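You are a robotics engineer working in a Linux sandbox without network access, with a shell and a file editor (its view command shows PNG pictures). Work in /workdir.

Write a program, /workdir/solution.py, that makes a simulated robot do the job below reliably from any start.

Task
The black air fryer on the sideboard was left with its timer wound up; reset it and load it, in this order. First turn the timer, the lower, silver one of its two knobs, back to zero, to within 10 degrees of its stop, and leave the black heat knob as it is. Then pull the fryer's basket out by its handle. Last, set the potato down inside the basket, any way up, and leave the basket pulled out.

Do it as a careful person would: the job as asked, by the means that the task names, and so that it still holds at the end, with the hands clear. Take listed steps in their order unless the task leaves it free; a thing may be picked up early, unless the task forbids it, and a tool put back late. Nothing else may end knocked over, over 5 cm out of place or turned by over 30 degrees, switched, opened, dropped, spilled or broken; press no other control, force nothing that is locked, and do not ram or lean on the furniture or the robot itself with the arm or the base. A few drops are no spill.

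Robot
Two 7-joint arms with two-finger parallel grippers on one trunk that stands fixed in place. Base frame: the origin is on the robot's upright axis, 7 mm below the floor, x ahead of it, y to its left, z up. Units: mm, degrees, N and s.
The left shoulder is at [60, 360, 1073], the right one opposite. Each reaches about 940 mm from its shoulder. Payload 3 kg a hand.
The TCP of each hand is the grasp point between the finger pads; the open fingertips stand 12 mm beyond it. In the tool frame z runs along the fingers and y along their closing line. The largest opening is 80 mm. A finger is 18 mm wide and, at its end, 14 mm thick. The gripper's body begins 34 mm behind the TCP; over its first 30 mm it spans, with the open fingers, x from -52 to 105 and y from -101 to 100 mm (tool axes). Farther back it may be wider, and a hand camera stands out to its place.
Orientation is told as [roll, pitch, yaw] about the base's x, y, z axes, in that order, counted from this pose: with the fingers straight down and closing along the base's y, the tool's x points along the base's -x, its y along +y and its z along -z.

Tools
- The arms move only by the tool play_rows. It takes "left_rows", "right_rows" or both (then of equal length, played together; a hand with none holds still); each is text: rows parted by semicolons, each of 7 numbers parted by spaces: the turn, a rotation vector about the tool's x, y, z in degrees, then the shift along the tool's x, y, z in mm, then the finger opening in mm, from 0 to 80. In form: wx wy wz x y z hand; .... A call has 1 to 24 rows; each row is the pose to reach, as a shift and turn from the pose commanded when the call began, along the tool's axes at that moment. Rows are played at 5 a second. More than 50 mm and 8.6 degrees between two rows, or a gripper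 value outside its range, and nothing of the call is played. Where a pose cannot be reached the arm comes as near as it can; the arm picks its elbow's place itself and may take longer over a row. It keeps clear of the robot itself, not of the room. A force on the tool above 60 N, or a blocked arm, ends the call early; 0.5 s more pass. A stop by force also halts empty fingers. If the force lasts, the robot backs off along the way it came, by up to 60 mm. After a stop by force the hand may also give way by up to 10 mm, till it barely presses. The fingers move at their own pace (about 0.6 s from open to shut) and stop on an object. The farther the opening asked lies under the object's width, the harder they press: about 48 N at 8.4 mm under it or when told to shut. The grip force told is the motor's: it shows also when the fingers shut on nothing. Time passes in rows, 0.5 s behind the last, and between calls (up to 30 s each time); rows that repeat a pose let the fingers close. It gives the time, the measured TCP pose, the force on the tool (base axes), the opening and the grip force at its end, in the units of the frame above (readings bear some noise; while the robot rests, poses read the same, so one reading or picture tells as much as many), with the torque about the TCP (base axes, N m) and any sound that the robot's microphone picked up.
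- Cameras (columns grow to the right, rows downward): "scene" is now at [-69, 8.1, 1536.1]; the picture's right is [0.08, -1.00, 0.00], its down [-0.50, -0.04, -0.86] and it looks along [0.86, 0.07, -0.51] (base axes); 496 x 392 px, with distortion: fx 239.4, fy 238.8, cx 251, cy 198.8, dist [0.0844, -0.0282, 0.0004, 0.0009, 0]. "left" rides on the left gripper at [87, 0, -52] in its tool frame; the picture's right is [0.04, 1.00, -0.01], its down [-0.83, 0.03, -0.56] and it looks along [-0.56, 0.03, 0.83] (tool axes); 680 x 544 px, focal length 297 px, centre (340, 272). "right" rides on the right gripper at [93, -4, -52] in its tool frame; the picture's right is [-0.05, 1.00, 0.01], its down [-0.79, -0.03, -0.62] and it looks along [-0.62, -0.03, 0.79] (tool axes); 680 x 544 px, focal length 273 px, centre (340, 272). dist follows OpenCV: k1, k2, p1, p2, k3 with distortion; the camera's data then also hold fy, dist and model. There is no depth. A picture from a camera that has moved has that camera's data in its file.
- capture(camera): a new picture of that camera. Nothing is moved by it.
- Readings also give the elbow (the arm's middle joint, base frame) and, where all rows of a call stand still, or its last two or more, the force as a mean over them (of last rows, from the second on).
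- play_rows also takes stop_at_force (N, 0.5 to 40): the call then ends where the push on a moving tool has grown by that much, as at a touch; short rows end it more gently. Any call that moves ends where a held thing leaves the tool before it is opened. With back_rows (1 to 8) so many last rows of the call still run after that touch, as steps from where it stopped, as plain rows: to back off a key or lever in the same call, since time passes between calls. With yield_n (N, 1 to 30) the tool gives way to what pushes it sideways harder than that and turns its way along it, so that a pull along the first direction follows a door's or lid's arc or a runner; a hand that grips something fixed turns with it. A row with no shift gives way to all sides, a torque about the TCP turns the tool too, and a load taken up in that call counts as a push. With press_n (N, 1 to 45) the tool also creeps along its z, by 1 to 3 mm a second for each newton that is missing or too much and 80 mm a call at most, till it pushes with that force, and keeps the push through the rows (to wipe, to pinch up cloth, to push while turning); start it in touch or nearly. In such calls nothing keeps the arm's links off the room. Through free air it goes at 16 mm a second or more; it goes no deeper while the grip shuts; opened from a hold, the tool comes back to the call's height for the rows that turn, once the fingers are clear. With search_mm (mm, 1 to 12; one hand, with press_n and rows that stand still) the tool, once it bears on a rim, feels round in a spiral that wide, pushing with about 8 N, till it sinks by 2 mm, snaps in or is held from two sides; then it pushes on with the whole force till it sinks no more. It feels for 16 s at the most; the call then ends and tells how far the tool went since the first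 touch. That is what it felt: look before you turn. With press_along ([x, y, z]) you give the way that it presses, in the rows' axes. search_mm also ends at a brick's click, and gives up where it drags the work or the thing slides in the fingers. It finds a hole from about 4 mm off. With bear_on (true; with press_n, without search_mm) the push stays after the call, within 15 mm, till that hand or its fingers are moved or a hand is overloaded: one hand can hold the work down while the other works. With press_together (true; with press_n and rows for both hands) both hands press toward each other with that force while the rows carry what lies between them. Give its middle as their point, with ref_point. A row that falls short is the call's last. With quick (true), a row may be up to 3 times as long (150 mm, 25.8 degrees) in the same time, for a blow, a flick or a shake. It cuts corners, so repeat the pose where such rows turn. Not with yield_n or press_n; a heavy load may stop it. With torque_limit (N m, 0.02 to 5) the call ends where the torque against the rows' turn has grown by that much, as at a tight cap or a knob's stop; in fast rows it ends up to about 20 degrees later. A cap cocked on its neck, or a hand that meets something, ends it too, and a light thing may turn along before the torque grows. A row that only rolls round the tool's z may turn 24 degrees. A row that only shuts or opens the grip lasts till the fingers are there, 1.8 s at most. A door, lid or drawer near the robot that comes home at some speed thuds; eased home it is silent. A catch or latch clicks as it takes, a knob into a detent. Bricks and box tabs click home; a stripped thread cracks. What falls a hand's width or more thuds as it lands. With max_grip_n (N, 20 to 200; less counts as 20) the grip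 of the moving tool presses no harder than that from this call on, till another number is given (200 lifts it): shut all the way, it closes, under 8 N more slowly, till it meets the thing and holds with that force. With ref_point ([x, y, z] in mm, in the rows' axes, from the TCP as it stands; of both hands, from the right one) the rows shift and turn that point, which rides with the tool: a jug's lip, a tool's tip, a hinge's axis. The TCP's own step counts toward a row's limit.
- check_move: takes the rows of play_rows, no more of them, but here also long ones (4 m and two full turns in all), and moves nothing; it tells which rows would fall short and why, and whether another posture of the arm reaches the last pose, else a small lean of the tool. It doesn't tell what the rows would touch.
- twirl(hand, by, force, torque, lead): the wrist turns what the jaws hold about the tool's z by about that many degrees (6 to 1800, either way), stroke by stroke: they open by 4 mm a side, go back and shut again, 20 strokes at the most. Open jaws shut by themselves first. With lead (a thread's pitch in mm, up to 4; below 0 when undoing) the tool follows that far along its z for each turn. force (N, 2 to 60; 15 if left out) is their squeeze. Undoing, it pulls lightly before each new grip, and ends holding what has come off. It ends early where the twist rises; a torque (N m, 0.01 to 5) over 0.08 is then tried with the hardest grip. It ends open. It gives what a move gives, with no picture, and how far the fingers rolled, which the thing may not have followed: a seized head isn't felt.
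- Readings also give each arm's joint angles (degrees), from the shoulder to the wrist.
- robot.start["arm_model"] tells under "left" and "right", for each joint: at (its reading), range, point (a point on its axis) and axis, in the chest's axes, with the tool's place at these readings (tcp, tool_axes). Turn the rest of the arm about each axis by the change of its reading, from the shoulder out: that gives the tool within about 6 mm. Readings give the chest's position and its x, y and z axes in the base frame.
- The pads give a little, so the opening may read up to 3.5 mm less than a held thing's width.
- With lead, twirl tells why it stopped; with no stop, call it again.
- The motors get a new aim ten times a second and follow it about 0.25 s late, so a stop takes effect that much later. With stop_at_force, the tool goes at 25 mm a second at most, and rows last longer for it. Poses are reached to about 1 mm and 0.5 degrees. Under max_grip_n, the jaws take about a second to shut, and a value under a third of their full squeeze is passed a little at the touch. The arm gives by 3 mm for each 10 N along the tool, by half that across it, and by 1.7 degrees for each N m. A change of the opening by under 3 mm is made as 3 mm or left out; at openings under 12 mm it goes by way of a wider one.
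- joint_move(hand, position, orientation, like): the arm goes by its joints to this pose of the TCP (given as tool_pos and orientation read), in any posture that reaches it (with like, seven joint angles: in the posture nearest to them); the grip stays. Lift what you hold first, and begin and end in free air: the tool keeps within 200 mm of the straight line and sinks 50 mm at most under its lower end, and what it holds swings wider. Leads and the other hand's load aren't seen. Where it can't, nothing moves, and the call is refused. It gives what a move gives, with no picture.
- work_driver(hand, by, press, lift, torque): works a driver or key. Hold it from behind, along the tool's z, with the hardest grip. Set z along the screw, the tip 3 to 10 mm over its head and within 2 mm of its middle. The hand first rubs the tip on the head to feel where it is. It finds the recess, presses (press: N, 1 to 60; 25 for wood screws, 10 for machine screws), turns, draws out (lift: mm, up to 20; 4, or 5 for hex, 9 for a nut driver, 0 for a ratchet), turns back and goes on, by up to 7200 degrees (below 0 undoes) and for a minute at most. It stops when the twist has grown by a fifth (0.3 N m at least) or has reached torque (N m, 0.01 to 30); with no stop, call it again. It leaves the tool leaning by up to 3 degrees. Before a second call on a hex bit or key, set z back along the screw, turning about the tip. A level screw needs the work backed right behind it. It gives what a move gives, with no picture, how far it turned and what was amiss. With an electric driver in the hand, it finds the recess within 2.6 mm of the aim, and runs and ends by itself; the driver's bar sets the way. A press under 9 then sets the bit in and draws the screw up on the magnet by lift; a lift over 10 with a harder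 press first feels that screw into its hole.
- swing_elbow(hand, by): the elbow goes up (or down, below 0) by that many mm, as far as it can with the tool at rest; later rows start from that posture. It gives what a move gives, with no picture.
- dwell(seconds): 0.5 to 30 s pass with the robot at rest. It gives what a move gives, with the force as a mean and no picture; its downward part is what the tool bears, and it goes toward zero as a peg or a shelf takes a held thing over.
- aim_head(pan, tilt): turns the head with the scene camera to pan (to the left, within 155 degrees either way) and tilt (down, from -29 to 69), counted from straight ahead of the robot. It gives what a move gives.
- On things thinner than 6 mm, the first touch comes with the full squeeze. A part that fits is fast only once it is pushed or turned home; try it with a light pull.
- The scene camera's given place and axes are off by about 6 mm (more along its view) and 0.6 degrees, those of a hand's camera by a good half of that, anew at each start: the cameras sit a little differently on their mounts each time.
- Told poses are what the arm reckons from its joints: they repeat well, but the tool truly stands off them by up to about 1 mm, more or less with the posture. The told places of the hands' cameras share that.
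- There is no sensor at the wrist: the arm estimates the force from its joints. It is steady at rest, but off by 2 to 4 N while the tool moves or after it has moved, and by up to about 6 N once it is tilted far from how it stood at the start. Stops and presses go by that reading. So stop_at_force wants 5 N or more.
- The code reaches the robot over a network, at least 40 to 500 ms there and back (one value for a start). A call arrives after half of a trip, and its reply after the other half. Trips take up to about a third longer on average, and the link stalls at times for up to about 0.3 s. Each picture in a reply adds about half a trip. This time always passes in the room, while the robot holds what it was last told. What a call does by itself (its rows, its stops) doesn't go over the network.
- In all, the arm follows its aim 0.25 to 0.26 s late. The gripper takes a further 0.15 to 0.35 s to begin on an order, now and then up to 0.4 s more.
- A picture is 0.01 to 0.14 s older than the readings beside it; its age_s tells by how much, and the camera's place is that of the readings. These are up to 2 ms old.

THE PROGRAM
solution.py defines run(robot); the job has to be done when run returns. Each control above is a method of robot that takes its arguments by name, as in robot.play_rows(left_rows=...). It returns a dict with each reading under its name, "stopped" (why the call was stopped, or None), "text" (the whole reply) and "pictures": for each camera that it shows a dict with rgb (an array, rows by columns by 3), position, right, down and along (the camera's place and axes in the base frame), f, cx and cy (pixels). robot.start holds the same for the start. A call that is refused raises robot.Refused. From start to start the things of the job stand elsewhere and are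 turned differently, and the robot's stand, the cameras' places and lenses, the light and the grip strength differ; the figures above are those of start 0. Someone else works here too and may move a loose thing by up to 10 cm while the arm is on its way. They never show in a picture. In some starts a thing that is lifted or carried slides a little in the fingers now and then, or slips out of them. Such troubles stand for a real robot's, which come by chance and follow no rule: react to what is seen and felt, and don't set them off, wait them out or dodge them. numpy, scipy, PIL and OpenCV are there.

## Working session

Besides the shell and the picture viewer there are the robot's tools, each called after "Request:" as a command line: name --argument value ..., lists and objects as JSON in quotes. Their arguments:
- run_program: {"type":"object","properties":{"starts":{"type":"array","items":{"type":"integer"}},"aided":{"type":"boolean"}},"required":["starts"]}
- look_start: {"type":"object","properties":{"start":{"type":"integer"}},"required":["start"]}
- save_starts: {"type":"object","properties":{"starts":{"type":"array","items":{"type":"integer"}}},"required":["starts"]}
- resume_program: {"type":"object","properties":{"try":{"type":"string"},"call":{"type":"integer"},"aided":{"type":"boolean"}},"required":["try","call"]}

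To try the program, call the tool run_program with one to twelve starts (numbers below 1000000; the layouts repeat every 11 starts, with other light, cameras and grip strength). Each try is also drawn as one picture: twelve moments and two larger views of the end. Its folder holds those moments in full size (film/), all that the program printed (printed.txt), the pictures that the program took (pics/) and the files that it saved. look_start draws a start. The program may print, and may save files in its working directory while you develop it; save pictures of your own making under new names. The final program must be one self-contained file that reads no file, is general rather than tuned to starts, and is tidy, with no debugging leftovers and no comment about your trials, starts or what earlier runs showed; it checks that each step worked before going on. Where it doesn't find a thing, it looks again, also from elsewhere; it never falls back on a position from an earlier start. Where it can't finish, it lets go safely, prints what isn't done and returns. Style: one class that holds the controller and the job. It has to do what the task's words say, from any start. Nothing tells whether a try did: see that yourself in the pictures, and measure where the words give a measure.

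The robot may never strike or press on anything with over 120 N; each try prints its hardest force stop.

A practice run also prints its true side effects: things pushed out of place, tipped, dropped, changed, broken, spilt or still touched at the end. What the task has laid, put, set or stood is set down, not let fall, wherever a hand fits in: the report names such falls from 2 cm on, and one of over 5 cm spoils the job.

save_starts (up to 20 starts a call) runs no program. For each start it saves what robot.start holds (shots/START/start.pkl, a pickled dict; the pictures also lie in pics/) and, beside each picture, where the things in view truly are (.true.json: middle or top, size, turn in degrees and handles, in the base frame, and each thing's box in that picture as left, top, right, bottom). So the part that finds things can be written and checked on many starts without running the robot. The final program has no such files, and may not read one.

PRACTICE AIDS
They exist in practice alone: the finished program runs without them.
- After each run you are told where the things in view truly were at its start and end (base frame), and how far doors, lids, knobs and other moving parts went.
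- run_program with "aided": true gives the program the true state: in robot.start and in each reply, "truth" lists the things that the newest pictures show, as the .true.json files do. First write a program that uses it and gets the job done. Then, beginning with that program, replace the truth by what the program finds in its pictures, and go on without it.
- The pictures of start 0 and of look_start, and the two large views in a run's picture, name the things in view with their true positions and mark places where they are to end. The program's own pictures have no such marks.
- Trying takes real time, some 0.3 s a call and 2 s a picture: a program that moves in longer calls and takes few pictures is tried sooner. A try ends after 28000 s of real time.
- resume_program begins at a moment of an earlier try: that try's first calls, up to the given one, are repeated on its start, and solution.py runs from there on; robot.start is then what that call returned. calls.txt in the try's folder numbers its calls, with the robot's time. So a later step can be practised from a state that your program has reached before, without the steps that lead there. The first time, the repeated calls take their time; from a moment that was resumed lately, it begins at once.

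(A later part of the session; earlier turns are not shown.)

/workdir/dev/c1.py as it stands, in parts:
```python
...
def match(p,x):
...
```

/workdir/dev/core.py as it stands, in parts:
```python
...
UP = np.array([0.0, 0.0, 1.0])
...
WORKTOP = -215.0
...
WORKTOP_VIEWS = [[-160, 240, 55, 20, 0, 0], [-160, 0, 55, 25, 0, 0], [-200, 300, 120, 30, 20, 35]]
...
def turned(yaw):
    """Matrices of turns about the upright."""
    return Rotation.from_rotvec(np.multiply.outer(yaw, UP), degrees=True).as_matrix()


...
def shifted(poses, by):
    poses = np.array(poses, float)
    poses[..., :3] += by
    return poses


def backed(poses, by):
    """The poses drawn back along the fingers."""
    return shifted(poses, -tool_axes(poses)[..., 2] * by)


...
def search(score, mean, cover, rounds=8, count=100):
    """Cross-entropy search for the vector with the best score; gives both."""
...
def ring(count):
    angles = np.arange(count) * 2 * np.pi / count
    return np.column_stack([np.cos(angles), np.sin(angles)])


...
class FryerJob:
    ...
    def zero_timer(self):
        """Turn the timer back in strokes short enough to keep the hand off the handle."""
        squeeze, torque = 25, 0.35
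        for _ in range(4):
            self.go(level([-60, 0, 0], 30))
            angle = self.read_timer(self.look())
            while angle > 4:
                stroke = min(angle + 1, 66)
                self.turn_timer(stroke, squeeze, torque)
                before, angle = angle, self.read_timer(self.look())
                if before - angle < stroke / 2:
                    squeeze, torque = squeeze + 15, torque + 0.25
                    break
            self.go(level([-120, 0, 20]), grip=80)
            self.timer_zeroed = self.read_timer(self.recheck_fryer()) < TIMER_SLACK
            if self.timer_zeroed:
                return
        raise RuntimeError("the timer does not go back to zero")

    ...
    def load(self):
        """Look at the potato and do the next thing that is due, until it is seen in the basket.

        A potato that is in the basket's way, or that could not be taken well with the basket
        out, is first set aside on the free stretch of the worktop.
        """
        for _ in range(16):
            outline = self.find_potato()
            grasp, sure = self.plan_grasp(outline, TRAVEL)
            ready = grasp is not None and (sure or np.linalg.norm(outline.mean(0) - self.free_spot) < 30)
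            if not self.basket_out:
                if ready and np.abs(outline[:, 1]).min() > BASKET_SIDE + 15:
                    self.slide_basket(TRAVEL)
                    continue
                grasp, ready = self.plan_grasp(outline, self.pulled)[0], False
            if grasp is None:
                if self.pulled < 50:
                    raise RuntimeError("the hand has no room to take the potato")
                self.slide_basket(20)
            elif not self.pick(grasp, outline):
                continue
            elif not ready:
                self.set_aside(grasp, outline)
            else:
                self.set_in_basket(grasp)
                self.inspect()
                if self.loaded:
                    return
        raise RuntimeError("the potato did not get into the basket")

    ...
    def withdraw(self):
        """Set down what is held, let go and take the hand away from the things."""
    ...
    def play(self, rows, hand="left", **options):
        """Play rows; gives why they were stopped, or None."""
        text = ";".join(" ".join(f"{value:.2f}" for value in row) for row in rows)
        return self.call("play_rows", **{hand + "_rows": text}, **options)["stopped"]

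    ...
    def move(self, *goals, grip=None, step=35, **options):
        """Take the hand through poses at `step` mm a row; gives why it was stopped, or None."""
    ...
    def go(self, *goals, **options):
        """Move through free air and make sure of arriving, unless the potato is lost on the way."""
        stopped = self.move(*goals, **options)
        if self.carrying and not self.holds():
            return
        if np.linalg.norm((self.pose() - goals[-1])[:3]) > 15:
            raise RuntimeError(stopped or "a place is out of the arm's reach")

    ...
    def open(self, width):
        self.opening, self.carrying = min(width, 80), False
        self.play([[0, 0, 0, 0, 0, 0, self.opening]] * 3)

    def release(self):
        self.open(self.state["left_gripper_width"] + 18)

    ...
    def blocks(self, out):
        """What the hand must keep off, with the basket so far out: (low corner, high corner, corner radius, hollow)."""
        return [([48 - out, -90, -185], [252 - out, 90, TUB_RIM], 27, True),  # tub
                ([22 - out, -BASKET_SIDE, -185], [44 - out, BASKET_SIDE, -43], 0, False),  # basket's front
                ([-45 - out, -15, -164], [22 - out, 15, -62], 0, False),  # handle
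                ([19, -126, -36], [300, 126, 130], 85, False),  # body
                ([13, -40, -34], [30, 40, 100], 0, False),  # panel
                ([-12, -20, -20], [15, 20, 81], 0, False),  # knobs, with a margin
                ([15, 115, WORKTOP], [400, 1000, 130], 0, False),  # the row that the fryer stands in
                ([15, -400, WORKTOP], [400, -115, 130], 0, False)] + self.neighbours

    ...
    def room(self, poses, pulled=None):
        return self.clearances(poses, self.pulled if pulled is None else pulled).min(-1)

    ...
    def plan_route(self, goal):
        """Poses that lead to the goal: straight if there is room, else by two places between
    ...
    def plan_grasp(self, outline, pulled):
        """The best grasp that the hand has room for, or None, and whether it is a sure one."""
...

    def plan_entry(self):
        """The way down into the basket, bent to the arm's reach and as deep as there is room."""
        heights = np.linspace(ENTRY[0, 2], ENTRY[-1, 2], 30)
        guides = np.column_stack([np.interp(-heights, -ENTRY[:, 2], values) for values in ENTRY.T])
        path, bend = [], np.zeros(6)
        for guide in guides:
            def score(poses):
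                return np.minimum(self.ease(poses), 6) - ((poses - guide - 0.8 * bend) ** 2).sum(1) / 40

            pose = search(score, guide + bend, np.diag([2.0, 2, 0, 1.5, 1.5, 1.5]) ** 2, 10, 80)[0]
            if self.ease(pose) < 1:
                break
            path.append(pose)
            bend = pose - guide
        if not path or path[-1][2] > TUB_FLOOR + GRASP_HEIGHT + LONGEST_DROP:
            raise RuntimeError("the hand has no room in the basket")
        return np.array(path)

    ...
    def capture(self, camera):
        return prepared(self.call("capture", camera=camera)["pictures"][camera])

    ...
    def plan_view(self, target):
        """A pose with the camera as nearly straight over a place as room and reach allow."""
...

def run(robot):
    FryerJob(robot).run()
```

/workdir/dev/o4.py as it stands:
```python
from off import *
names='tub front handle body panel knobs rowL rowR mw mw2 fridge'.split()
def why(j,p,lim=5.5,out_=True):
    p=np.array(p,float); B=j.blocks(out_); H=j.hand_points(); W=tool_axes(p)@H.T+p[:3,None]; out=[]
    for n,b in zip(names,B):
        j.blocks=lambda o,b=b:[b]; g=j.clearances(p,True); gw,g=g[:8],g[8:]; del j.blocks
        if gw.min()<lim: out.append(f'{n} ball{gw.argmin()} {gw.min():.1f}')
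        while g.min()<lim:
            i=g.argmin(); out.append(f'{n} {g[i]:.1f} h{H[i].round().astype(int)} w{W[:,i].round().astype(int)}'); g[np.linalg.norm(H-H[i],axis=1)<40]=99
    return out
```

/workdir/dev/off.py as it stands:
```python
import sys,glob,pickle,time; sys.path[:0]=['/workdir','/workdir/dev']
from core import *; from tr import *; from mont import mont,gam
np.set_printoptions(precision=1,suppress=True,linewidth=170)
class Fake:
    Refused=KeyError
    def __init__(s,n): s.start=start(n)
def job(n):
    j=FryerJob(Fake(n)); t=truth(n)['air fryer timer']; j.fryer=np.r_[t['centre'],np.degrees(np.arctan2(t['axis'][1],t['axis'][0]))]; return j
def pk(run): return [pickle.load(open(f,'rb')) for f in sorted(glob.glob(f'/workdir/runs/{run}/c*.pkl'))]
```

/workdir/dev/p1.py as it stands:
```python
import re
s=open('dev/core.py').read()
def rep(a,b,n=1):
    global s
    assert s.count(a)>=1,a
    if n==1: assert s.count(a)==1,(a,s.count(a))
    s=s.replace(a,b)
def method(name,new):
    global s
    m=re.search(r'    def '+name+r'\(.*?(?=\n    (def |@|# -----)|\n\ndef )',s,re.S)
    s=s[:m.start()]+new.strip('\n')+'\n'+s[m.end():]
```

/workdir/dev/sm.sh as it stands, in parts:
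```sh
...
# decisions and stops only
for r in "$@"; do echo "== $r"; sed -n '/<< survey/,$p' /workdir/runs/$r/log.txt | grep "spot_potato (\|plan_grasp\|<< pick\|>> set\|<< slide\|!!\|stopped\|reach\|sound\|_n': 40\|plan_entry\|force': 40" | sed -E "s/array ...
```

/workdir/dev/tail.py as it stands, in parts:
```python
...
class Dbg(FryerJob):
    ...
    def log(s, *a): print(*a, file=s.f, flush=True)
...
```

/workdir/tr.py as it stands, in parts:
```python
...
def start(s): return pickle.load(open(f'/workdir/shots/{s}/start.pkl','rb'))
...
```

```bash
cd /workdir && cat > dev/t11.py <<'E'
from off import *
n=int(sys.argv[1]); pulled=float(sys.argv[2]); j=job(n); j.pulled=pulled
front,end=-118,460
j.neighbours = [([front - 3, end - 2, WORKTOP], [400, 1000, 130], 0, False),([front - 45, end + 50, WORKTOP], [400, 1000, 300], 0, False),([-400, -600, WORKTOP], [400, -220, 900], 0, False)]
j.free_spot=np.array([-85.,285])
E=ring(200)*[37,29]
LS=[-70,-35,0,35,70,110,150,200,280,350,390,420] if pulled<100 else [140,170,200,280,350,390,420]
print(n,pulled,LS)
for a in (0,-20,-50,-80,-110,-140):
    row=[]
    for l in LS:
        s=''
        for yaw in (0,45,90,135):
            o=E@turned(float(yaw))[:2,:2].T+[a,l]
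            g,sure=j.plan_grasp(o,pulled); c='.' if g is None else 'O' if sure else 'o'
            if g is not None and yaw in (0,90):
                v=j.plan_view(np.array([a,l])); j.pose=lambda:v
                try: j.plan_route(backed(g,65))
                except RuntimeError: c='R'
            s+=c
        row.append(s)
    print(f'{a:5d}',' '.join(row),flush=True)
E
export OMP_NUM_THREADS=1; (python3 dev/t11.py 3 0; python3 dev/t11.py 3 200) > /tmp/a & (python3 dev/t11.py 0 0; python3 dev/t11.py 1 0) > /tmp/b; wait; cat /tmp/a /tmp/b
```

```text
3 0.0 [-70, -35, 0, 35, 70, 110, 150, 200, 280, 350, 390, 420]
    0 .... .... .... .... .... .... .... .... .... .... .... ....
  -20 oooo .... .... .... oooo oooo oooo oooo oooo oooo .... ....
  -50 oooo oooo .... oooo OooO OooO OOoO OOoO OOoO OOoO oooo ....
  -80 OOoo Oooo oooo OooO OooO OOoO OOoO OOoO OOoO OOoO oOoo oooo
 -110 OOOO OOOO OOoO OOOO OOOO OOOO OOOO OOOO OOOO OOOO oOoO oooo
 -140 OOOO OOOO OOOO OOOO OOOO OOOO OOOO OOOO OOOO OOOO OOOO oooo
3 200.0 [140, 170, 200, 280, 350, 390, 420]
    0 .... .... .... .... .... .... ....
  -20 .... .... oooo oooo oooo .... ....
  -50 .... .... oooo OOoO OOoO oooo ....
  -80 oooo oooo oOoO OOoO OOoO oOoo oooo
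 -110 oooo oOOO oOOO OOOO OOOO oOoO oooo
 -140 oooo oOOO oOOO OOOO OOOO OOOO oooo
0 0.0 [-70, -35, 0, 35, 70, 110, 150, 200, 280, 350, 390, 420]
    0 .... .... .... .... .... .... .... .... .... .... .... ....
  -20 .... .... .... .... oooo oooo oooo oooo oooo oooo .... ....
  -50 oooo oooo .... oooo OooO OooO OOoO OOoO OOoO OOoO oooo ....
  -80 Oooo Oooo oooo OooO OooO OOoO OOoO OOoO OOoO OOoO oOoo oooo
 -110 OOoO OOoO OOoO OOOO OOOO OOOO OOOO OOOO OOOO OOOO oOoO oooo
 -140 OOOO OOOO OOOO OOOO OOOO OOOO OOOO OOOO OOOO OOOO OOOO oooo
1 0.0 [-70, -35, 0, 35, 70, 110, 150, 200, 280, 350, 390, 420]
    0 .... .... .... .... .... .... .... .... .... .... .... ....
  -20 oooo .... .... .... oooo oooo oooo oooo oooo oooo .... ....
  -50 OOoo oooo .... oooo OooO OooO OOoO OOoO OOoO OOoO oooo ....
  -80 OOoo Oooo oooo OooO OooO OOoO OOoO OOoO OOoO OOoO oOoo oooo
 -110 OOOO OOOO OOoO OOOO OOOO OOOO OOOO OOOO OOOO OOOO oOoO oooo
 -140 OOOO OOOO OOOO OOOO OOOO OOOO OOOO OOOO OOOO OOOO OOOO oooo
```

```bash
cd /workdir && cat > dev/p2.py <<'E'
exec(open('dev/p1.py').read())
rep('''                ([15, 115, WORKTOP], [400, 1000, 130], 0, False),  # the row that the fryer stands in
''','''                ([15, 115, WORKTOP + 50], [400, 1000, 130], 0, False),  # the row that the fryer stands in
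                ([35, 115, WORKTOP], [400, 1000, 130], 0, False),
''')
rep('''        squeeze, torque = 25, 0.35
        for _ in range(4):''','''        squeeze, torque = 25, 0.45
        for _ in range(5):''')
rep("squeeze + 15, torque + 0.25","squeeze + 12, torque + 0.2")
open('dev/core.py','w').write(s)
E
python3 dev/p2.py; cat dev/core.py dev/tail.py > solution.py; python3 -c "import solution"; sed -i 's/for a in (0,-20,-50,-80,-110,-140)/for a in (12,0,-20)/' dev/t11.py; python3 dev/t11.py 0 0
```

```text
0 0.0 [-70, -35, 0, 35, 70, 110, 150, 200, 280, 350, 390, 420]
   12 .... .... .... .... .... .... .... .... .... .... .... ....
    0 .... .... .... .... .... .... .... .... .... .... .... ....
  -20 .... .... .... .... oooo oooo oooo oooo oooo oooo .... ....
```

Request:
run_program --starts '[49,55,56,57,58,59,60,61,62,63,64,65]'

```text
start 49: the simulator could not run this start; take another

start 55: the simulator could not run this start; take another

start 56: the simulator could not run this start; take another

start 57: the simulator could not run this start; take another

start 58: the simulator could not run this start; take another

start 59: the simulator could not run this start; take another

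start 60: the simulator could not run this start; take another

start 61: the simulator could not run this start; take another

start 62: the simulator could not run this start; take another

start 63: the simulator could not run this start; take another

start 64: the simulator could not run this start; take another

start 65: the simulator could not run this start; take another
```

```bash
cd /workdir; ls runs | tail -4; df -h /workdir /tmp | cat; du -sh runs shots; free -m | head -2; python3 -c "import solution; print('imports ok')"; wc solution.py; ls -la | head -30
```

```text
020_start62
020_start63
020_start64
020_start65
Filesystem      Size  Used Avail Use% Mounted on
/dev/vda        252G  3.0G   79G   4% /
/dev/vda        252G  3.0G   79G   4% /
1.4G	runs
161M	shots
               total        used        free      shared  buff/cache   available
Mem:            3984         338        3189          13         681        3645
imports ok
  955  5838 49343 solution.py
total 4008
drwxr-xr-x  7 agent agent    4096 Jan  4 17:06 .
drwxr-xr-x 22 root  root     4096 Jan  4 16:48 ..
drwxr-xr-x  2 agent agent    4096 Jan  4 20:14 dev
-rw-r--r--  1 agent agent  450838 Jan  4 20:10 m.png
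-rw-r--r--  1 agent agent 3559487 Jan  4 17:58 m2.png
drwxr-xr-x  2 agent agent    4096 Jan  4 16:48 pics
drwxr-xr-x 57 agent agent    4096 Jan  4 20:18 runs
drwxr-xr-x 42 agent agent    4096 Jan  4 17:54 shots
-rw-r--r--  1 agent agent   49343 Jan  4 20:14 solution.py
drwxr-xr-x  3 agent agent    4096 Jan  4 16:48 start0
-rw-r--r--  1 agent agent     987 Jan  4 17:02 tr.py
```

Request:
run_program --starts '[49]'

```text
start 49: the program ran to its end; ended at 247 s after 99 calls; force stops 0; side effects: none; picture: runs/021_start49/film.png
truly, at the start (base frame, mm): air fryer timer middle [814.0, -2.0, 1072.0], turned to 118.9 degrees (shut 0.0, open 270.0); air fryer basket middle [885.0, 2.0, 946.0], slid to 0.0 (shut 0.0, open 200.0); potato middle [725.0, 131.0, 877.0], turned 108.0 degrees; microwave power dial middle [647.0, 544.0, 1115.0], turned to 180.0 degrees (shut 0.0, open 180.0); soda bottle cap middle [900.0, 399.0, 1175.0], turned -88.0 degrees; air fryer heat dial middle [817.0, -1.0, 1132.0], turned to 150.0 degrees (shut 0.0, open 180.0); filter basket middle [899.0, 217.0, 1072.0], turned -83.0 degrees; microwave timer middle [647.0, 544.0, 1007.0], turned to 0.0 degrees (shut 0.0, open 240.0)
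truly, at the end (base frame, mm): air fryer timer middle [813.0, -1.0, 1072.0], turned to 0.0 degrees (shut 0.0, open 270.0); air fryer basket middle [685.0, -7.0, 946.0], slid to 200.0 (shut 0.0, open 200.0); potato middle [781.0, -1.0, 911.0], turned 53.0 degrees; air fryer top [764.0, -4.0, 891.0], turned -87.0 degrees; strawberry magnet middle [542.0, -432.0, 1433.0], turned -83.0 degrees; air fryer heat dial middle [817.0, -1.0, 1132.0], turned to 150.0 degrees (shut 0.0, open 180.0); filter basket middle [899.0, 217.0, 1072.0], turned -83.0 degrees; memo magnet middle [563.0, -587.0, 1362.0], turned -83.0 degrees; microwave power dial middle [647.0, 544.0, 1115.0], turned to 180.0 degrees (shut 0.0, open 180.0); soda bottle cap middle [900.0, 399.0, 1175.0], turned -88.0 degrees; freezer door middle [595.0, -585.0, 1417.0], turned to 0.0 degrees (shut 0.0, open 100.0); microwave timer middle [647.0, 544.0, 1007.0], turned to 0.0 degrees (shut 0.0, open 240.0); coffee carafe middle [891.0, 216.0, 947.0], turned -83.0 degrees; lace runner middle [689.0, 358.0, 835.0], its own corners [[541.0, 1053.0, 857.0], [684.0, -155.0, 614.0], [814.0, -140.0, 614.0], [671.0, 1069.0, 857.0]], 92% lying open; coffee maker switch middle [845.0, 160.0, 871.0], slid to -0.0 (shut 0.0, open 4.0)
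truly, parts that move: air fryer timer turns from 0 (shut) to 270 (open) degrees: 118.9 at the start, -0 to 118.9 on the way, 0 at the end; air fryer basket slides from 0 (shut) to 200 (open) mm: 0 at the start, 0 to 200 on the way, 200 at the end; microwave power dial turns from 0 (shut) to 180 (open) degrees: 180 at the start, 180 to 180 on the way, 180 at the end; air fryer heat dial turns from 0 (shut) to 180 (open) degrees: 150 at the start, 150 to 150 on the way, 150 at the end; microwave timer turns from 0 (shut) to 240 (open) degrees: 0 at the start, 0 to 0 on the way, 0 at the end; freezer door turns from 0 (shut) to 100 (open) degrees: 0 at the start, 0 to 0 on the way, 0 at the end; coffee maker switch slides from 0 (shut) to 4 (open) mm: -0 at the start, -0 to -0 on the way, -0 at the end; cutlery drawer slides from 0 (shut) to 340 (open) mm: 0 at the start, 0 to 0 on the way, 0 at the end
Done: turning the timer to zero, pulling the basket out, setting the potato in the basket
```

```bash
cd /workdir && rm -rf runs/020_*; sed -i "s/knobs rowL rowR/knobs rowL rowLow rowR/; s/out_=True/out_=200/; s/j.clearances(p,True)/j.clearances(p,out_)/" dev/o4.py; cat > dev/t12.py <<'E'
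from o4 import *
j=job(3); j.pulled=0
for p in ([0,280,-190,50,0,0],[0,280,-190,60,0,0],[0,280,-190,65,0,0],[0,280,-190,30,0,180],[0,280,-190,40,0,180],[0,280,-190,36,0,180]): print(p,j.room(np.array(p,float)),why(j,p,7,0)[:3])
E
python3 dev/t12.py
```

```text
[0, 280, -190, 50, 0, 0] -9.086922 ['rowL -9.1 h[ 92 -13 -45] w[ 24 293 -91]', 'rowL 5.6 h[103  13 -74] w[  9 267 -63]']
[0, 280, -190, 60, 0, 0] -8.499451 ['tub ball7 -8.5', 'front ball7 -8.5', 'handle ball7 -8.5']
[0, 280, -190, 65, 0, 0] -32.74901 ['tub ball7 -32.7', 'tub 6.9 h[-52 -15 -45] w[ -63  295 -218]', 'front ball7 -32.7']
[0, 280, -190, 30, 0, 180] -7.5333214 ['rowL -7.5 h[-52 -15 -45] w[  23  265 -125]']
[0, 280, -190, 40, 0, 180] 4.091131 ['rowL 4.1 h[-52 -15 -45] w[  11  265 -122]']
[0, 280, -190, 36, 0, 180] -0.61854744 ['rowL -0.6 h[-52 -15 -45] w[  16  265 -123]']
```

```bash
cd /workdir && cat > dev/p2.py <<'E'
exec(open('dev/p1.py').read())
rep('''                ([15, 115, WORKTOP + 50], [400, 1000, 130], 0, False),  # the row that the fryer stands in
                ([35, 115, WORKTOP], [400, 1000, 130], 0, False),
''','''                ([15, 115, WORKTOP], [400, 1000, 130], 0, False),  # the row that the fryer stands in
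''')
rep('''                grasp, ready = self.plan_grasp(outline, self.pulled)[0], False
''','''                grasp, ready = self.plan_any_grasp(outline), False
''')
rep('''    def plan_entry(self):''','''    def plan_any_grasp(self, outline):
        """A grasp as things stand, in a tight place a little off the potato's middle, or None."""
        for shift in ([0, 0], [-8, 0], [-5, -7], [-5, 7], [-15, 0], [-13, -7], [-13, 7]):
            grasp = self.plan_grasp(outline + shift, self.pulled)[0]
            if grasp is not None:
                return grasp
        return None

    def plan_entry(self):''')
open('dev/core.py','w').write(s)
E
python3 dev/p2.py; cat dev/core.py dev/tail.py > solution.py; python3 -c "import solution"; sed -i 's/for a in (12,0,-20)/for a in (10,0,-20,-50)/; s/g,sure=j.plan_grasp(o,pulled)/g,sure=j.plan_any_grasp(o),False/; s/for yaw in (0,45,90,135)/for yaw in (0,90)/' dev/t11.py; OMP_NUM_THREADS=1 python3 dev/t11.py 0 0
```

```text
0 0.0 [-70, -35, 0, 35, 70, 110, 150, 200, 280, 350, 390, 420]
   10 .. .. .. .. .. .. .. .. .. .. .. ..
    0 .. .. .. .. .. oo oo oo oo oo .. ..
  -20 oo oo .. oo oo oo oo oo oo oo oo ..
  -50 oo oo oo oo oo oo oo oo oo oo oo ..
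```

Request:
run_program --starts '[55,56,57,58,59,60]'

```text
start 55: the program ran to its end; ended at 208 s after 83 calls; force stops 0; side effects: none; picture: runs/022_start55/film.png
truly, at the start (base frame, mm): air fryer timer middle [866.0, -90.0, 1082.0], turned to 118.9 degrees (shut 0.0, open 270.0); air fryer basket middle [936.0, -102.0, 956.0], slid to 0.0 (shut 0.0, open 200.0); potato middle [822.0, 184.0, 885.0], turned -41.0 degrees; air fryer heat dial middle [869.0, -91.0, 1142.0], turned to 150.0 degrees (shut 0.0, open 180.0); flower magnet middle [511.0, -434.0, 1589.0], turned -95.0 degrees; memo magnet middle [497.0, -609.0, 1372.0], turned -95.0 degrees; freezer door middle [529.0, -614.0, 1427.0], turned to 0.0 degrees (shut 0.0, open 100.0); microwave power dial middle [818.0, 478.0, 1125.0], turned to 180.0 degrees (shut 0.0, open 180.0)
truly, at the end (base frame, mm): air fryer timer middle [866.0, -90.0, 1082.0], turned to 0.0 degrees (shut 0.0, open 270.0); air fryer basket middle [739.0, -69.0, 956.0], slid to 200.0 (shut 0.0, open 200.0); potato middle [857.0, -100.0, 918.0], turned 74.0 degrees; air fryer top [817.0, -82.0, 901.0], turned -99.0 degrees; strawberry magnet middle [509.0, -453.0, 1443.0], turned -95.0 degrees; sunflower magnet middle [503.0, -516.0, 1460.0], turned -95.0 degrees; toucan magnet middle [510.0, -439.0, 1512.0], turned -95.0 degrees; air fryer heat dial middle [869.0, -91.0, 1142.0], turned to 150.0 degrees (shut 0.0, open 180.0); blue plate magnet middle [503.0, -516.0, 1525.0], turned -95.0 degrees; flower magnet middle [511.0, -434.0, 1589.0], turned -95.0 degrees; freezer door middle [529.0, -614.0, 1427.0], turned to 0.0 degrees (shut 0.0, open 100.0); filter basket middle [995.0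, 106.0, 1082.0], turned -95.0 degrees; microwave power dial middle [818.0, 478.0, 1125.0], turned to 180.0 degrees (shut 0.0, open 180.0); microwave timer middle [818.0, 478.0, 1017.0], turned to 0.0 degrees (shut 0.0, open 240.0); coffee carafe middle [988.0, 106.0, 956.0], turned -95.0 degrees; lace runner middle [820.0, 287.0, 845.0], its own corners [[823.0, 998.0, 867.0], [707.0, -213.0, 624.0], [836.0, -225.0, 624.0], [952.0, 986.0, 867.0]], 92% lying open
truly, parts that move: air fryer timer turns from 0 (shut) to 270 (open) degrees: 118.9 at the start, -0 to 118.9 on the way, 0 at the end; air fryer basket slides from 0 (shut) to 200 (open) mm: 0 at the start, 0 to 200 on the way, 200 at the end; air fryer heat dial turns from 0 (shut) to 180 (open) degrees: 150 at the start, 150 to 150 on the way, 150 at the end; freezer door turns from 0 (shut) to 100 (open) degrees: 0 at the start, 0 to 0 on the way, 0 at the end; microwave power dial turns from 0 (shut) to 180 (open) degrees: 180 at the start, 180 to 180 on the way, 180 at the end; coffee maker switch slides from 0 (shut) to 4 (open) mm: -0 at the start, -0 to -0 on the way, -0 at the end; microwave timer turns from 0 (shut) to 240 (open) degrees: 0 at the start, 0 to 0 on the way, 0 at the end; cutlery drawer slides from 0 (shut) to 340 (open) mm: 0 at the start, 0 to 0 on the way, 0 at the end
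Done: turning the timer to zero, pulling the basket out, setting the potato in the basket

start 56: the program ran to its end; ended at 211 s after 99 calls; force stops 0; side effects: none; picture: runs/022_start56/film.png
truly, at the start (base frame, mm): air fryer timer middle [627.0, 427.0, 1068.0], turned to 119.0 degrees (shut 0.0, open 270.0); air fryer basket middle [685.0, 470.0, 942.0], slid to 0.0 (shut 0.0, open 200.0); potato middle [296.0, 675.0, 871.0], turned 128.0 degrees; air fryer heat dial middle [630.0, 429.0, 1128.0], turned to 150.0 degrees (shut 0.0, open 180.0); freezer door middle [775.0, -178.0, 1413.0], turned to 0.0 degrees (shut 0.0, open 100.0); filter basket middle [575.0, 656.0, 1068.0], turned -49.0 degrees; soda bottle cap middle [496.0, 781.0, 1160.0], turned -92.0 degrees; olive jar middle [769.0, -56.0, 975.0], turned -71.0 degrees; microwave power dial middle [182.0, 784.0, 1111.0], turned to 180.0 degrees (shut 0.0, open 180.0); chilli sauce bottle middle [814.0, -119.0, 999.0], turned -36.0 degrees
truly, at the end (base frame, mm): air fryer timer middle [627.0, 427.0, 1068.0], turned to 0.6 degrees (shut 0.0, open 270.0); air fryer basket middle [525.0, 350.0, 942.0], slid to 200.0 (shut 0.0, open 200.0); potato middle [605.0, 407.0, 904.0], turned 86.0 degrees; air fryer top [588.0, 398.0, 887.0], turned -53.0 degrees; air fryer heat dial middle [630.0, 429.0, 1128.0], turned to 150.0 degrees (shut 0.0, open 180.0); filter basket middle [575.0, 656.0, 1068.0], turned -49.0 degrees; microwave power dial middle [182.0, 784.0, 1111.0], turned to 180.0 degrees (shut 0.0, open 180.0); microwave timer middle [182.0, 784.0, 1003.0], turned to 0.0 degrees (shut 0.0, open 240.0); coffee carafe middle [569.0, 651.0, 945.0], turned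 -49.0 degrees; lace runner middle [322.0, 654.0, 831.0], its own corners [[-192.0, 1146.0, 853.0], [607.0, 227.0, 610.0], [705.0, 313.0, 610.0], [-94.0, 1231.0, 853.0]], 92% lying open; coffee maker switch middle [562.0, 578.0, 867.0], slid to -0.0 (shut 0.0, open 4.0); soda bottle middle [496.0, 781.0, 1009.0], turned -92.0 degrees
truly, parts that move: air fryer timer turns from 0 (shut) to 270 (open) degrees: 119 at the start, 0.6 to 119 on the way, 0.6 at the end; air fryer basket slides from 0 (shut) to 200 (open) mm: 0 at the start, 0 to 200 on the way, 200 at the end; air fryer heat dial turns from 0 (shut) to 180 (open) degrees: 150 at the start, 150 to 150 on the way, 150 at the end; freezer door turns from 0 (shut) to 100 (open) degrees: 0 at the start, 0 to 0 on the way, 0 at the end; microwave power dial turns from 0 (shut) to 180 (open) degrees: 180 at the start, 180 to 180 on the way, 180 at the end; coffee maker switch slides from 0 (shut) to 4 (open) mm: -0 at the start, -0 to -0 on the way, -0 at the end; cutlery drawer slides from 0 (shut) to 340 (open) mm: 0 at the start, 0 to 0 on the way, 0 at the end; microwave timer turns from 0 (shut) to 240 (open) degrees: 0 at the start, 0 to 0 on the way, 0 at the end
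Done: turning the timer to zero, pulling the basket out, setting the potato in the basket

start 57: the program ran to its end; ended at 212 s after 98 calls; force stops 0; side effects: none; picture: runs/022_start57/film.png
truly, at the start (base frame, mm): air fryer timer middle [789.0, -129.0, 1068.0], turned to 119.0 degrees (shut 0.0, open 270.0); air fryer basket middle [860.0, -139.0, 943.0], slid to 0.0 (shut 0.0, open 200.0); potato middle [722.0, -29.0, 872.0], turned -173.0 degrees; strawberry magnet middle [442.0, -501.0, 1429.0], turned -94.0 degrees; toucan magnet middle [443.0, -488.0, 1499.0], turned -94.0 degrees; sunflower magnet middle [438.0, -564.0, 1447.0], turned -94.0 degrees; flower magnet middle [444.0, -482.0, 1575.0], turned -94.0 degrees; blue plate magnet middle [438.0, -564.0, 1512.0], turned -94.0 degrees; air fryer heat dial middle [793.0, -129.0, 1128.0], turned to 150.0 degrees (shut 0.0, open 180.0); freezer door middle [466.0, -662.0, 1413.0], turned to 0.0 degrees (shut 0.0, open 100.0); leaf magnet middle [439.0, -551.0, 1574.0], turned -94.0 degrees
truly, at the end (base frame, mm): air fryer timer middle [789.0, -129.0, 1068.0], turned to 0.0 degrees (shut 0.0, open 270.0); air fryer basket middle [662.0, -112.0, 943.0], slid to 200.0 (shut 0.0, open 200.0); potato middle [760.0, -121.0, 906.0], turned -138.0 degrees; air fryer top [741.0, -123.0, 887.0], turned -98.0 degrees; air fryer heat dial middle [793.0, -130.0, 1128.0], turned to 150.0 degrees (shut 0.0, open 180.0); freezer door middle [466.0, -662.0, 1413.0], turned to 0.0 degrees (shut 0.0, open 100.0); filter basket middle [914.0, 70.0, 1068.0], turned -94.0 degrees; microwave power dial middle [726.0, 438.0, 1111.0], turned to 180.0 degrees (shut 0.0, open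 180.0); microwave timer middle [726.0, 438.0, 1003.0], turned to 0.0 degrees (shut 0.0, open 240.0); coffee carafe middle [906.0, 70.0, 939.0], turned -94.0 degrees; lace runner middle [734.0, 248.0, 832.0], its own corners [[718.0, 958.0, 854.0], [634.0, -256.0, 610.0], [763.0, -265.0, 610.0], [848.0, 949.0, 854.0]], 92% lying open; coffee maker switch middle [850.0, 24.0, 867.0], slid to -0.0 (shut 0.0, open 4.0)
truly, parts that move: air fryer timer turns from 0 (shut) to 270 (open) degrees: 119 at the start, 0 to 119 on the way, 0 at the end; air fryer basket slides from 0 (shut) to 200 (open) mm: 0 at the start, 0 to 200 on the way, 200 at the end; air fryer heat dial turns from 0 (shut) to 180 (open) degrees: 150 at the start, 150 to 150 on the way, 150 at the end; freezer door turns from 0 (shut) to 100 (open) degrees: 0 at the start, 0 to 0 on the way, 0 at the end; coffee maker switch slides from 0 (shut) to 4 (open) mm: -0 at the start, -0 to -0 on the way, -0 at the end; cutlery drawer slides from 0 (shut) to 340 (open) mm: 0 at the start, 0 to 0 on the way, 0 at the end; microwave power dial turns from 0 (shut) to 180 (open) degrees: 180 at the start, 180 to 180 on the way, 180 at the end; microwave timer turns from 0 (shut) to 240 (open) degrees: 0 at the start, 0 to 0 on the way, 0 at the end
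Done: turning the timer to zero, pulling the basket out, setting the potato in the basket

start 58: the program ran to its end; ended at 223 s after 100 calls; force stops 0; side effects: none; picture: runs/022_start58/film.png
truly, at the start (base frame, mm): air fryer timer middle [795.0, -127.0, 1079.0], turned to 119.0 degrees (shut 0.0, open 270.0); air fryer basket middle [866.0, -137.0, 953.0], slid to 0.0 (shut 0.0, open 200.0); potato middle [721.0, -83.0, 882.0], turned -141.0 degrees; freezer door middle [477.0, -663.0, 1424.0], turned to 0.0 degrees (shut 0.0, open 100.0); microwave power dial middle [727.0, 439.0, 1122.0], turned to 180.0 degrees (shut 0.0, open 180.0)
truly, at the end (base frame, mm): air fryer timer middle [795.0, -128.0, 1079.0], turned to 0.0 degrees (shut 0.0, open 270.0); air fryer basket middle [668.0, -111.0, 953.0], slid to 199.6 (shut 0.0, open 200.0); potato middle [765.0, -120.0, 916.0], turned -144.0 degrees; air fryer top [747.0, -121.0, 898.0], turned -97.0 degrees; air fryer heat dial middle [799.0, -128.0, 1139.0], turned to 150.0 degrees (shut 0.0, open 180.0); filter basket middle [918.0, 73.0, 1079.0], turned -93.0 degrees; freezer door middle [477.0, -663.0, 1424.0], turned to 0.0 degrees (shut 0.0, open 100.0); microwave power dial middle [727.0, 439.0, 1122.0], turned to 180.0 degrees (shut 0.0, open 180.0); microwave timer middle [727.0, 439.0, 1014.0], turned to 0.0 degrees (shut 0.0, open 240.0); coffee carafe middle [910.0, 73.0, 957.0], turned -93.0 degrees; lace runner middle [736.0, 248.0, 842.0], its own corners [[713.0, 959.0, 864.0], [641.0, -256.0, 621.0], [771.0, -264.0, 621.0], [843.0, 952.0, 864.0]], 92% lying open; coffee maker switch middle [855.0, 26.0, 878.0], slid to -0.0 (shut 0.0, open 4.0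)
truly, parts that move: air fryer timer turns from 0 (shut) to 270 (open) degrees: 119 at the start, 0 to 119 on the way, 0 at the end; air fryer basket slides from 0 (shut) to 200 (open) mm: 0 at the start, 0 to 200 on the way, 199.6 at the end; freezer door turns from 0 (shut) to 100 (open) degrees: 0 at the start, 0 to 0 on the way, 0 at the end; microwave power dial turns from 0 (shut) to 180 (open) degrees: 180 at the start, 180 to 180 on the way, 180 at the end; air fryer heat dial turns from 0 (shut) to 180 (open) degrees: 150 at the start, 150 to 150 on the way, 150 at the end; coffee maker switch slides from 0 (shut) to 4 (open) mm: -0 at the start, -0 to -0 on the way, -0 at the end; cutlery drawer slides from 0 (shut) to 340 (open) mm: 0 at the start, 0 to 0 on the way, 0 at the end; microwave timer turns from 0 (shut) to 240 (open) degrees: 0 at the start, 0 to 0 on the way, 0 at the end
Done: turning the timer to zero, pulling the basket out, setting the potato in the basket

start 59: the program ran to its end; ended at 189 s after 85 calls; force stops 0; side effects: none; picture: runs/022_start59/film.png
truly, at the start (base frame, mm): air fryer timer middle [810.0, -124.0, 1072.0], turned to 118.9 degrees (shut 0.0, open 270.0); air fryer basket middle [882.0, -127.0, 947.0], slid to 0.0 (shut 0.0, open 200.0); potato middle [704.0, 71.0, 877.0], turned -169.0 degrees; microwave power dial middle [681.0, 444.0, 1115.0], turned to 180.0 degrees (shut 0.0, open 180.0); toucan magnet middle [522.0, -510.0, 1503.0], turned -86.0 degrees; flower magnet middle [522.0, -505.0, 1579.0], turned -86.0 degrees; air fryer heat dial middle [814.0, -124.0, 1132.0], turned to 150.0 degrees (shut 0.0, open 180.0); microwave timer middle [681.0, 444.0, 1007.0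], turned to 0.0 degrees (shut 0.0, open 240.0); blue plate magnet middle [526.0, -587.0, 1516.0], turned -86.0 degrees; filter basket middle [915.0, 104.0, 1073.0], turned -86.0 degrees
truly, at the end (base frame, mm): air fryer timer middle [810.0, -125.0, 1072.0], turned to 0.2 degrees (shut 0.0, open 270.0); air fryer basket middle [682.0, -120.0, 947.0], slid to 200.0 (shut 0.0, open 200.0); potato middle [782.0, -120.0, 911.0], turned -135.0 degrees; air fryer top [761.0, -123.0, 891.0], turned -92.0 degrees; air fryer heat dial middle [814.0, -125.0, 1132.0], turned to 150.0 degrees (shut 0.0, open 180.0); toucan magnet middle [522.0, -510.0, 1503.0], turned -86.0 degrees; flower magnet middle [522.0, -505.0, 1579.0], turned -86.0 degrees; filter basket middle [915.0, 104.0, 1073.0], turned -86.0 degrees; microwave power dial middle [681.0, 444.0, 1115.0], turned to 180.0 degrees (shut 0.0, open 180.0); microwave timer middle [681.0, 444.0, 1007.0], turned to 0.0 degrees (shut 0.0, open 240.0); coffee carafe middle [907.0, 104.0, 951.0], turned -86.0 degrees; lace runner middle [713.0, 257.0, 836.0], its own corners [[604.0, 959.0, 858.0], [680.0, -256.0, 615.0], [810.0, -247.0, 615.0], [733.0, 968.0, 858.0]], 92% lying open; freezer door middle [567.0, -680.0, 1418.0], turned to 0.0 degrees (shut 0.0, open 100.0); coffee maker switch middle [858.0, 51.0, 871.0], slid to -0.0 (shut 0.0, open 4.0)
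truly, parts that move: air fryer timer turns from 0 (shut) to 270 (open) degrees: 118.9 at the start, 0.2 to 118.9 on the way, 0.2 at the end; air fryer basket slides from 0 (shut) to 200 (open) mm: 0 at the start, 0 to 200 on the way, 200 at the end; microwave power dial turns from 0 (shut) to 180 (open) degrees: 180 at the start, 180 to 180 on the way, 180 at the end; air fryer heat dial turns from 0 (shut) to 180 (open) degrees: 150 at the start, 150 to 150 on the way, 150 at the end; microwave timer turns from 0 (shut) to 240 (open) degrees: 0 at the start, 0 to 0 on the way, 0 at the end; freezer door turns from 0 (shut) to 100 (open) degrees: 0 at the start, 0 to 0 on the way, 0 at the end; coffee maker switch slides from 0 (shut) to 4 (open) mm: -0 at the start, -0 to -0 on the way, -0 at the end; cutlery drawer slides from 0 (shut) to 340 (open) mm: 0 at the start, 0 to 0 on the way, 0 at the end
Done: turning the timer to zero, pulling the basket out, setting the potato in the basket

start 60: the program ran to its end; ended at 220 s after 99 calls; force stops 0; side effects: none; picture: runs/022_start60/film.png
truly, at the start (base frame, mm): air fryer timer middle [814.0, -2.0, 1072.0], turned to 118.9 degrees (shut 0.0, open 270.0); air fryer basket middle [885.0, 2.0, 946.0], slid to 0.0 (shut 0.0, open 200.0); potato middle [724.0, 133.0, 877.0], turned 105.0 degrees; microwave power dial middle [647.0, 543.0, 1115.0], turned to 180.0 degrees (shut 0.0, open 180.0); toucan magnet middle [540.0, -418.0, 1502.0], turned -83.0 degrees; air fryer heat dial middle [817.0, -1.0, 1132.0], turned to 150.0 degrees (shut 0.0, open 180.0); soda bottle cap middle [900.0, 399.0, 1175.0], turned -88.0 degrees; flower magnet middle [540.0, -413.0, 1579.0],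 turned -83.0 degrees; filter basket middle [899.0, 217.0, 1072.0], turned -83.0 degrees; blue plate magnet middle [549.0, -494.0, 1515.0], turned -83.0 degrees; microwave timer middle [647.0, 543.0, 1007.0], turned to 0.0 degrees (shut 0.0, open 240.0); freezer door middle [595.0, -585.0, 1417.0], turned to 0.0 degrees (shut 0.0, open 100.0)
truly, at the end (base frame, mm): air fryer timer middle [814.0, -2.0, 1072.0], turned to 0.0 degrees (shut 0.0, open 270.0); air fryer basket middle [685.0, -8.0, 946.0], slid to 200.0 (shut 0.0, open 200.0); potato middle [780.0, 12.0, 911.0], turned 21.0 degrees; air fryer top [765.0, -4.0, 891.0], turned -87.0 degrees; strawberry magnet middle [541.0, -432.0, 1433.0], turned -83.0 degrees; toucan magnet middle [540.0, -418.0, 1502.0], turned -83.0 degrees; air fryer heat dial middle [817.0, -2.0, 1132.0], turned to 150.0 degrees (shut 0.0, open 180.0); sunflower magnet middle [549.0, -494.0, 1450.0], turned -83.0 degrees; blue plate magnet middle [549.0, -494.0, 1515.0], turned -83.0 degrees; flower magnet middle [540.0, -413.0, 1579.0], turned -83.0 degrees; filter basket middle [899.0, 217.0, 1072.0], turned -83.0 degrees; leaf magnet middle [548.0, -482.0, 1578.0], turned -83.0 degrees; microwave power dial middle [647.0, 543.0, 1115.0], turned to 180.0 degrees (shut 0.0, open 180.0); soda bottle cap middle [900.0, 399.0, 1175.0], turned -88.0 degrees; freezer door middle [595.0, -585.0, 1417.0], turned to 0.0 degrees (shut 0.0, open 100.0); parrot magnet middle [555.0, -541.0, 1591.0], turned -83.0 degrees
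truly, parts that move: air fryer timer turns from 0 (shut) to 270 (open) degrees: 118.9 at the start, 0 to 118.9 on the way, 0 at the end; air fryer basket slides from 0 (shut) to 200 (open) mm: 0 at the start, 0 to 200 on the way, 200 at the end; microwave power dial turns from 0 (shut) to 180 (open) degrees: 180 at the start, 180 to 180 on the way, 180 at the end; air fryer heat dial turns from 0 (shut) to 180 (open) degrees: 150 at the start, 150 to 150 on the way, 150 at the end; microwave timer turns from 0 (shut) to 240 (open) degrees: 0 at the start, 0 to 0 on the way, 0 at the end; freezer door turns from 0 (shut) to 100 (open) degrees: 0 at the start, 0 to 0 on the way, 0 at the end; coffee maker switch slides from 0 (shut) to 4 (open) mm: -0 at the start, -0 to -0 on the way, -0 at the end; cutlery drawer slides from 0 (shut) to 340 (open) mm: 0 at the start, 0 to 0 on the way, 0 at the end
Done: turning the timer to zero, pulling the basket out, setting the potato in the basket
```

```bash
cd /workdir; cat > dev/ev.py <<'E'
import sys,re,glob
for d in sorted(sum((glob.glob(f'/workdir/runs/{a}*') for a in sys.argv[1:]),[])):
    L=open(d+'/log.txt').read().split('\n'); ev=[]; ws=[]; held=False; z=None
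    for l in L:
        m=re.search(r'#\d+ \w+ t\d+ \[(.*?)\] F \[(.*?)\] w ([\d.]+)',l)
        if l.startswith('<< pick'): ev.append('pick'+l[8]); held=l[8]=='T'; ws=[]
        elif l.startswith('>> set_'): ev.append(l[7:])
        elif l.startswith('<< slide'): ev.append('slide%d'%round(float(l.split()[3])))
        elif l.startswith('!!') or 'fit_fryer False' in l: ev.append(l[:60])
        elif l.startswith('<< read_timer'): ev.append(l.split()[2].split('.')[0])
        if m and held:
            w=float(m[3])
            if ws and (w>ws[0]+8 or w<20): ev.append(f'(w{ws[0]:.0f}>{ws[-1]:.0f} z{m[1].split()[2]}{" LOST" if w<20 else ""})'); held=False
            ws.append(w)
        if m and 'sound' in l: ev.append('snd')
    print(d[14:],' '.join(ev))
E
python3 dev/ev.py 018 019 021 022
```

```text
018_start45 115 48 0 1 pickT aside (w56>56 z-190.) slide200 pickT in_basket (w49>49 z-153.5) 1
018_start46 114 48 -0 -0 pickT aside (w57>57 z-189.4) slide200 pickT in_basket (w54>54 z-153.) -0
018_start47 114 96 97 96 29 -0 0 pickT aside (w58>58 z-189.9) slide200 pickT in_basket (w58>58 z-152.5) -0
018_start48 114 106 107 105 39 -0 0 slide0 slide0 slide0 slide19 slide199 pickT in_basket (w58>58 z-152.) -0
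019_start44 115 47 8 0 0 slide200 pickT in_basket (w53>53 z-141.6) -0
019_start49 !! fit_fryer RuntimeError("the fryer's panel is not seen whe !! find_fryer RuntimeError("the fryer's panel is not seen wh
019_start50 114 106 107 105 37 -0 -0 slide200 pickT in_basket (w55>55 z-154.7) -0
019_start51 114 47 -0 -0 slide200 pickT in_basket (w54>54 z-147.5) -0
019_start52 115 47 -0 0 pickT aside (w50>50 z-189.6) slide200 pickT in_basket (w50>50 z-153.6) 0
019_start53 114 46 -0 -0 slide199 pickT in_basket (w52>52 z-154.7) 0
019_start54 115 47 -0 1 slide200 pickT in_basket (w53>53 z-152.4) 0
021_start49 113 47 -0 0 pickT aside (w53>53 z-190.2) slide200 pickT in_basket (w53>52 z-154.7) -0
022_start55 114 46 -0 -0 slide199 pickT in_basket (w54>54 z-141.4) -0
022_start56 115 48 0 0 pickT aside (w59>59 z-189.1) slide200 pickT in_basket (w50>50 z-152.1) 0
022_start57 114 47 -0 0 pickT aside (w54>54 z-187.2) slide200 pickT in_basket (w53>53 z-151.4) 0
022_start58 114 47 -0 -0 pickT aside (w58>58 z-190.5) slide200 pickT in_basket (w58>58 z-153.5) 0
022_start59 114 48 0 -0 slide199 pickT in_basket (w58>58 z-150.3) -1
022_start60 114 47 -0 0 pickT aside (w52>52 z-189.8) slide200 pickT in_basket (w52>52 z-153.6) -0
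```

```bash
cd /workdir && cat > dev/mk.py <<'E'
# mk.py RUN NTH_PICK BODYFILE : test build that resumes just after that pick
import sys,re,pickle,numpy as np
r,nth,body=sys.argv[1],int(sys.argv[2]),open(sys.argv[3]).read()
k=c=0; pulled=0.0; n=0
for l in open(f'runs/{r}/log.txt'):
    m=re.match(r'  #(\d+) (\w+) (\w+)',l)
    if m:
        k=int(m[1])
        if m[2]=='capture': c=m[3]
    if l.startswith('<< slide'): pulled=float(l.split()[3])
    if l.startswith('<< survey'): v=[float(x) for x in re.findall(r'-?\d+\.?\d*',l)]; front,end,spot=v[0]+3,v[1]+2,v[7:9]
    if l.startswith('<< pick True'):
        n+=1
        if n==nth: break
p=pickle.load(open(f'runs/{r}/{c}.pkl','rb'))
src=open('dev/core.py').read()+open('dev/tail.py').read()+f'''
def run(robot):
    robot.start['pictures'] = robot.capture(camera='left')['pictures']
    j = Dbg(robot); j.f = open('log.txt', 'w')
    j.fryer, j.mount, j.white = np.array({p['fryer'].tolist()}), np.array({p['mount'].tolist()}), np.array({p['white'].tolist()})
    j.pulled, j.opening, j.carrying, j.timer_zeroed, j.potato_tan = {pulled}, 0, True, True, 0.55
    front, end = {front}, {end}
    j.neighbours = [([front - 3, end - 2, WORKTOP], [400, 1000, 130], 0, False), ([front - 45, end + 50, WORKTOP], [400, 1000, 300], 0, False), ([-400, -600, WORKTOP], [400, -220, 900], 0, False)]
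    j.free_spot = np.array({spot}); j.log('<< survey')
    def put(pose):
        pose = np.array(pose, float); j.travel(shifted(backed(pose, 15), 10 * UP)); j.move(shifted(pose, -3 * UP), step=3, stop_at_force=6); j.release(); j.go(backed(j.pose(), 65), step=15); j.travel(WORKTOP_VIEWS[0], grip=80)
    try:
'''+''.join('        '+l+'\n' for l in body.split('\n'))+'''        j.load()
    except RuntimeError as e: print('FAILED', e)
    j.withdraw(); print(j.timer_zeroed, j.pulled, j.loaded)
'''
open('solution.py','w').write(src); print('resume at',k)
E
cat > /tmp/b1 <<'E'
put([-78, 152, -188, 10, -18, 100])
plain = j.travel; count = [0]
def travel(goal, **o):
    if j.carrying and abs(goal[2] + 15) < 1 and count[0] == 0:
        count[0] += 1; route = j.plan_route(np.array(goal, float)); j.log('SLIP on', route[0])
        j.move((j.pose() + route[0]) / 2); j.play([[0, 0, 0, 0, 0, 0, 70]] * 2); j.play([[0] * 7] * 4)
        return
    plain(goal, **o)
j.travel = travel
E
python3 dev/mk.py 022_start59 1 /tmp/b1
```

```text
resume at 71
```

Request:
resume_program --try "022_start59" --call 71

```text
start 59: the program ran to its end; ended at 295 s after 61 calls; force stops 0; side effects: none; picture: runs/023_start59/film.png
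truly, at the start (base frame, mm): air fryer timer middle [810.0, -124.0, 1072.0], turned to 118.9 degrees (shut 0.0, open 270.0); air fryer basket middle [882.0, -127.0, 947.0], slid to 0.0 (shut 0.0, open 200.0); potato middle [704.0, 71.0, 877.0], turned -169.0 degrees; microwave power dial middle [681.0, 444.0, 1115.0], turned to 180.0 degrees (shut 0.0, open 180.0); toucan magnet middle [522.0, -510.0, 1503.0], turned -86.0 degrees; flower magnet middle [522.0, -505.0, 1579.0], turned -86.0 degrees; air fryer heat dial middle [814.0, -124.0, 1132.0], turned to 150.0 degrees (shut 0.0, open 180.0); microwave timer middle [681.0, 444.0, 1007.0], turned to 0.0 degrees (shut 0.0, open 240.0); blue plate magnet middle [526.0, -587.0, 1516.0], turned -86.0 degrees; filter basket middle [915.0, 104.0, 1073.0], turned -86.0 degrees
truly, at the end (base frame, mm): air fryer timer middle [810.0, -125.0, 1072.0], turned to 0.2 degrees (shut 0.0, open 270.0); air fryer basket middle [683.0, -121.0, 947.0], slid to 198.9 (shut 0.0, open 200.0); potato middle [781.0, -121.0, 911.0], turned -131.0 degrees; air fryer top [762.0, -123.0, 891.0], turned -92.0 degrees; air fryer heat dial middle [814.0, -125.0, 1132.0], turned to 150.0 degrees (shut 0.0, open 180.0); toucan magnet middle [522.0, -510.0, 1503.0], turned -86.0 degrees; flower magnet middle [522.0, -505.0, 1579.0], turned -86.0 degrees; filter basket middle [915.0, 104.0, 1073.0], turned -86.0 degrees; microwave power dial middle [681.0, 444.0, 1115.0], turned to 180.0 degrees (shut 0.0, open 180.0); microwave timer middle [681.0, 444.0, 1007.0], turned to 0.0 degrees (shut 0.0, open 240.0); coffee carafe middle [907.0, 104.0, 951.0], turned -86.0 degrees; lace runner middle [713.0, 257.0, 836.0], its own corners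 [[604.0, 959.0, 858.0], [680.0, -255.0, 615.0], [810.0, -247.0, 615.0], [733.0, 968.0, 858.0]], 92% lying open; freezer door middle [567.0, -680.0, 1418.0], turned to 0.0 degrees (shut 0.0, open 100.0); coffee maker switch middle [858.0, 51.0, 871.0], slid to -0.0 (shut 0.0, open 4.0)
truly, parts that move: air fryer timer turns from 0 (shut) to 270 (open) degrees: 118.9 at the start, 0.2 to 118.9 on the way, 0.2 at the end; air fryer basket slides from 0 (shut) to 200 (open) mm: 0 at the start, 0 to 200 on the way, 198.9 at the end; microwave power dial turns from 0 (shut) to 180 (open) degrees: 180 at the start, 180 to 180 on the way, 180 at the end; air fryer heat dial turns from 0 (shut) to 180 (open) degrees: 150 at the start, 150 to 150 on the way, 150 at the end; microwave timer turns from 0 (shut) to 240 (open) degrees: 0 at the start, 0 to 0 on the way, 0 at the end; freezer door turns from 0 (shut) to 100 (open) degrees: 0 at the start, 0 to 0 on the way, 0 at the end; coffee maker switch slides from 0 (shut) to 4 (open) mm: -0 at the start, -0 to -0 on the way, -0 at the end; cutlery drawer slides from 0 (shut) to 340 (open) mm: 0 at the start, 0 to 0 on the way, 0 at the end
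True 199.33580806662513 True
```

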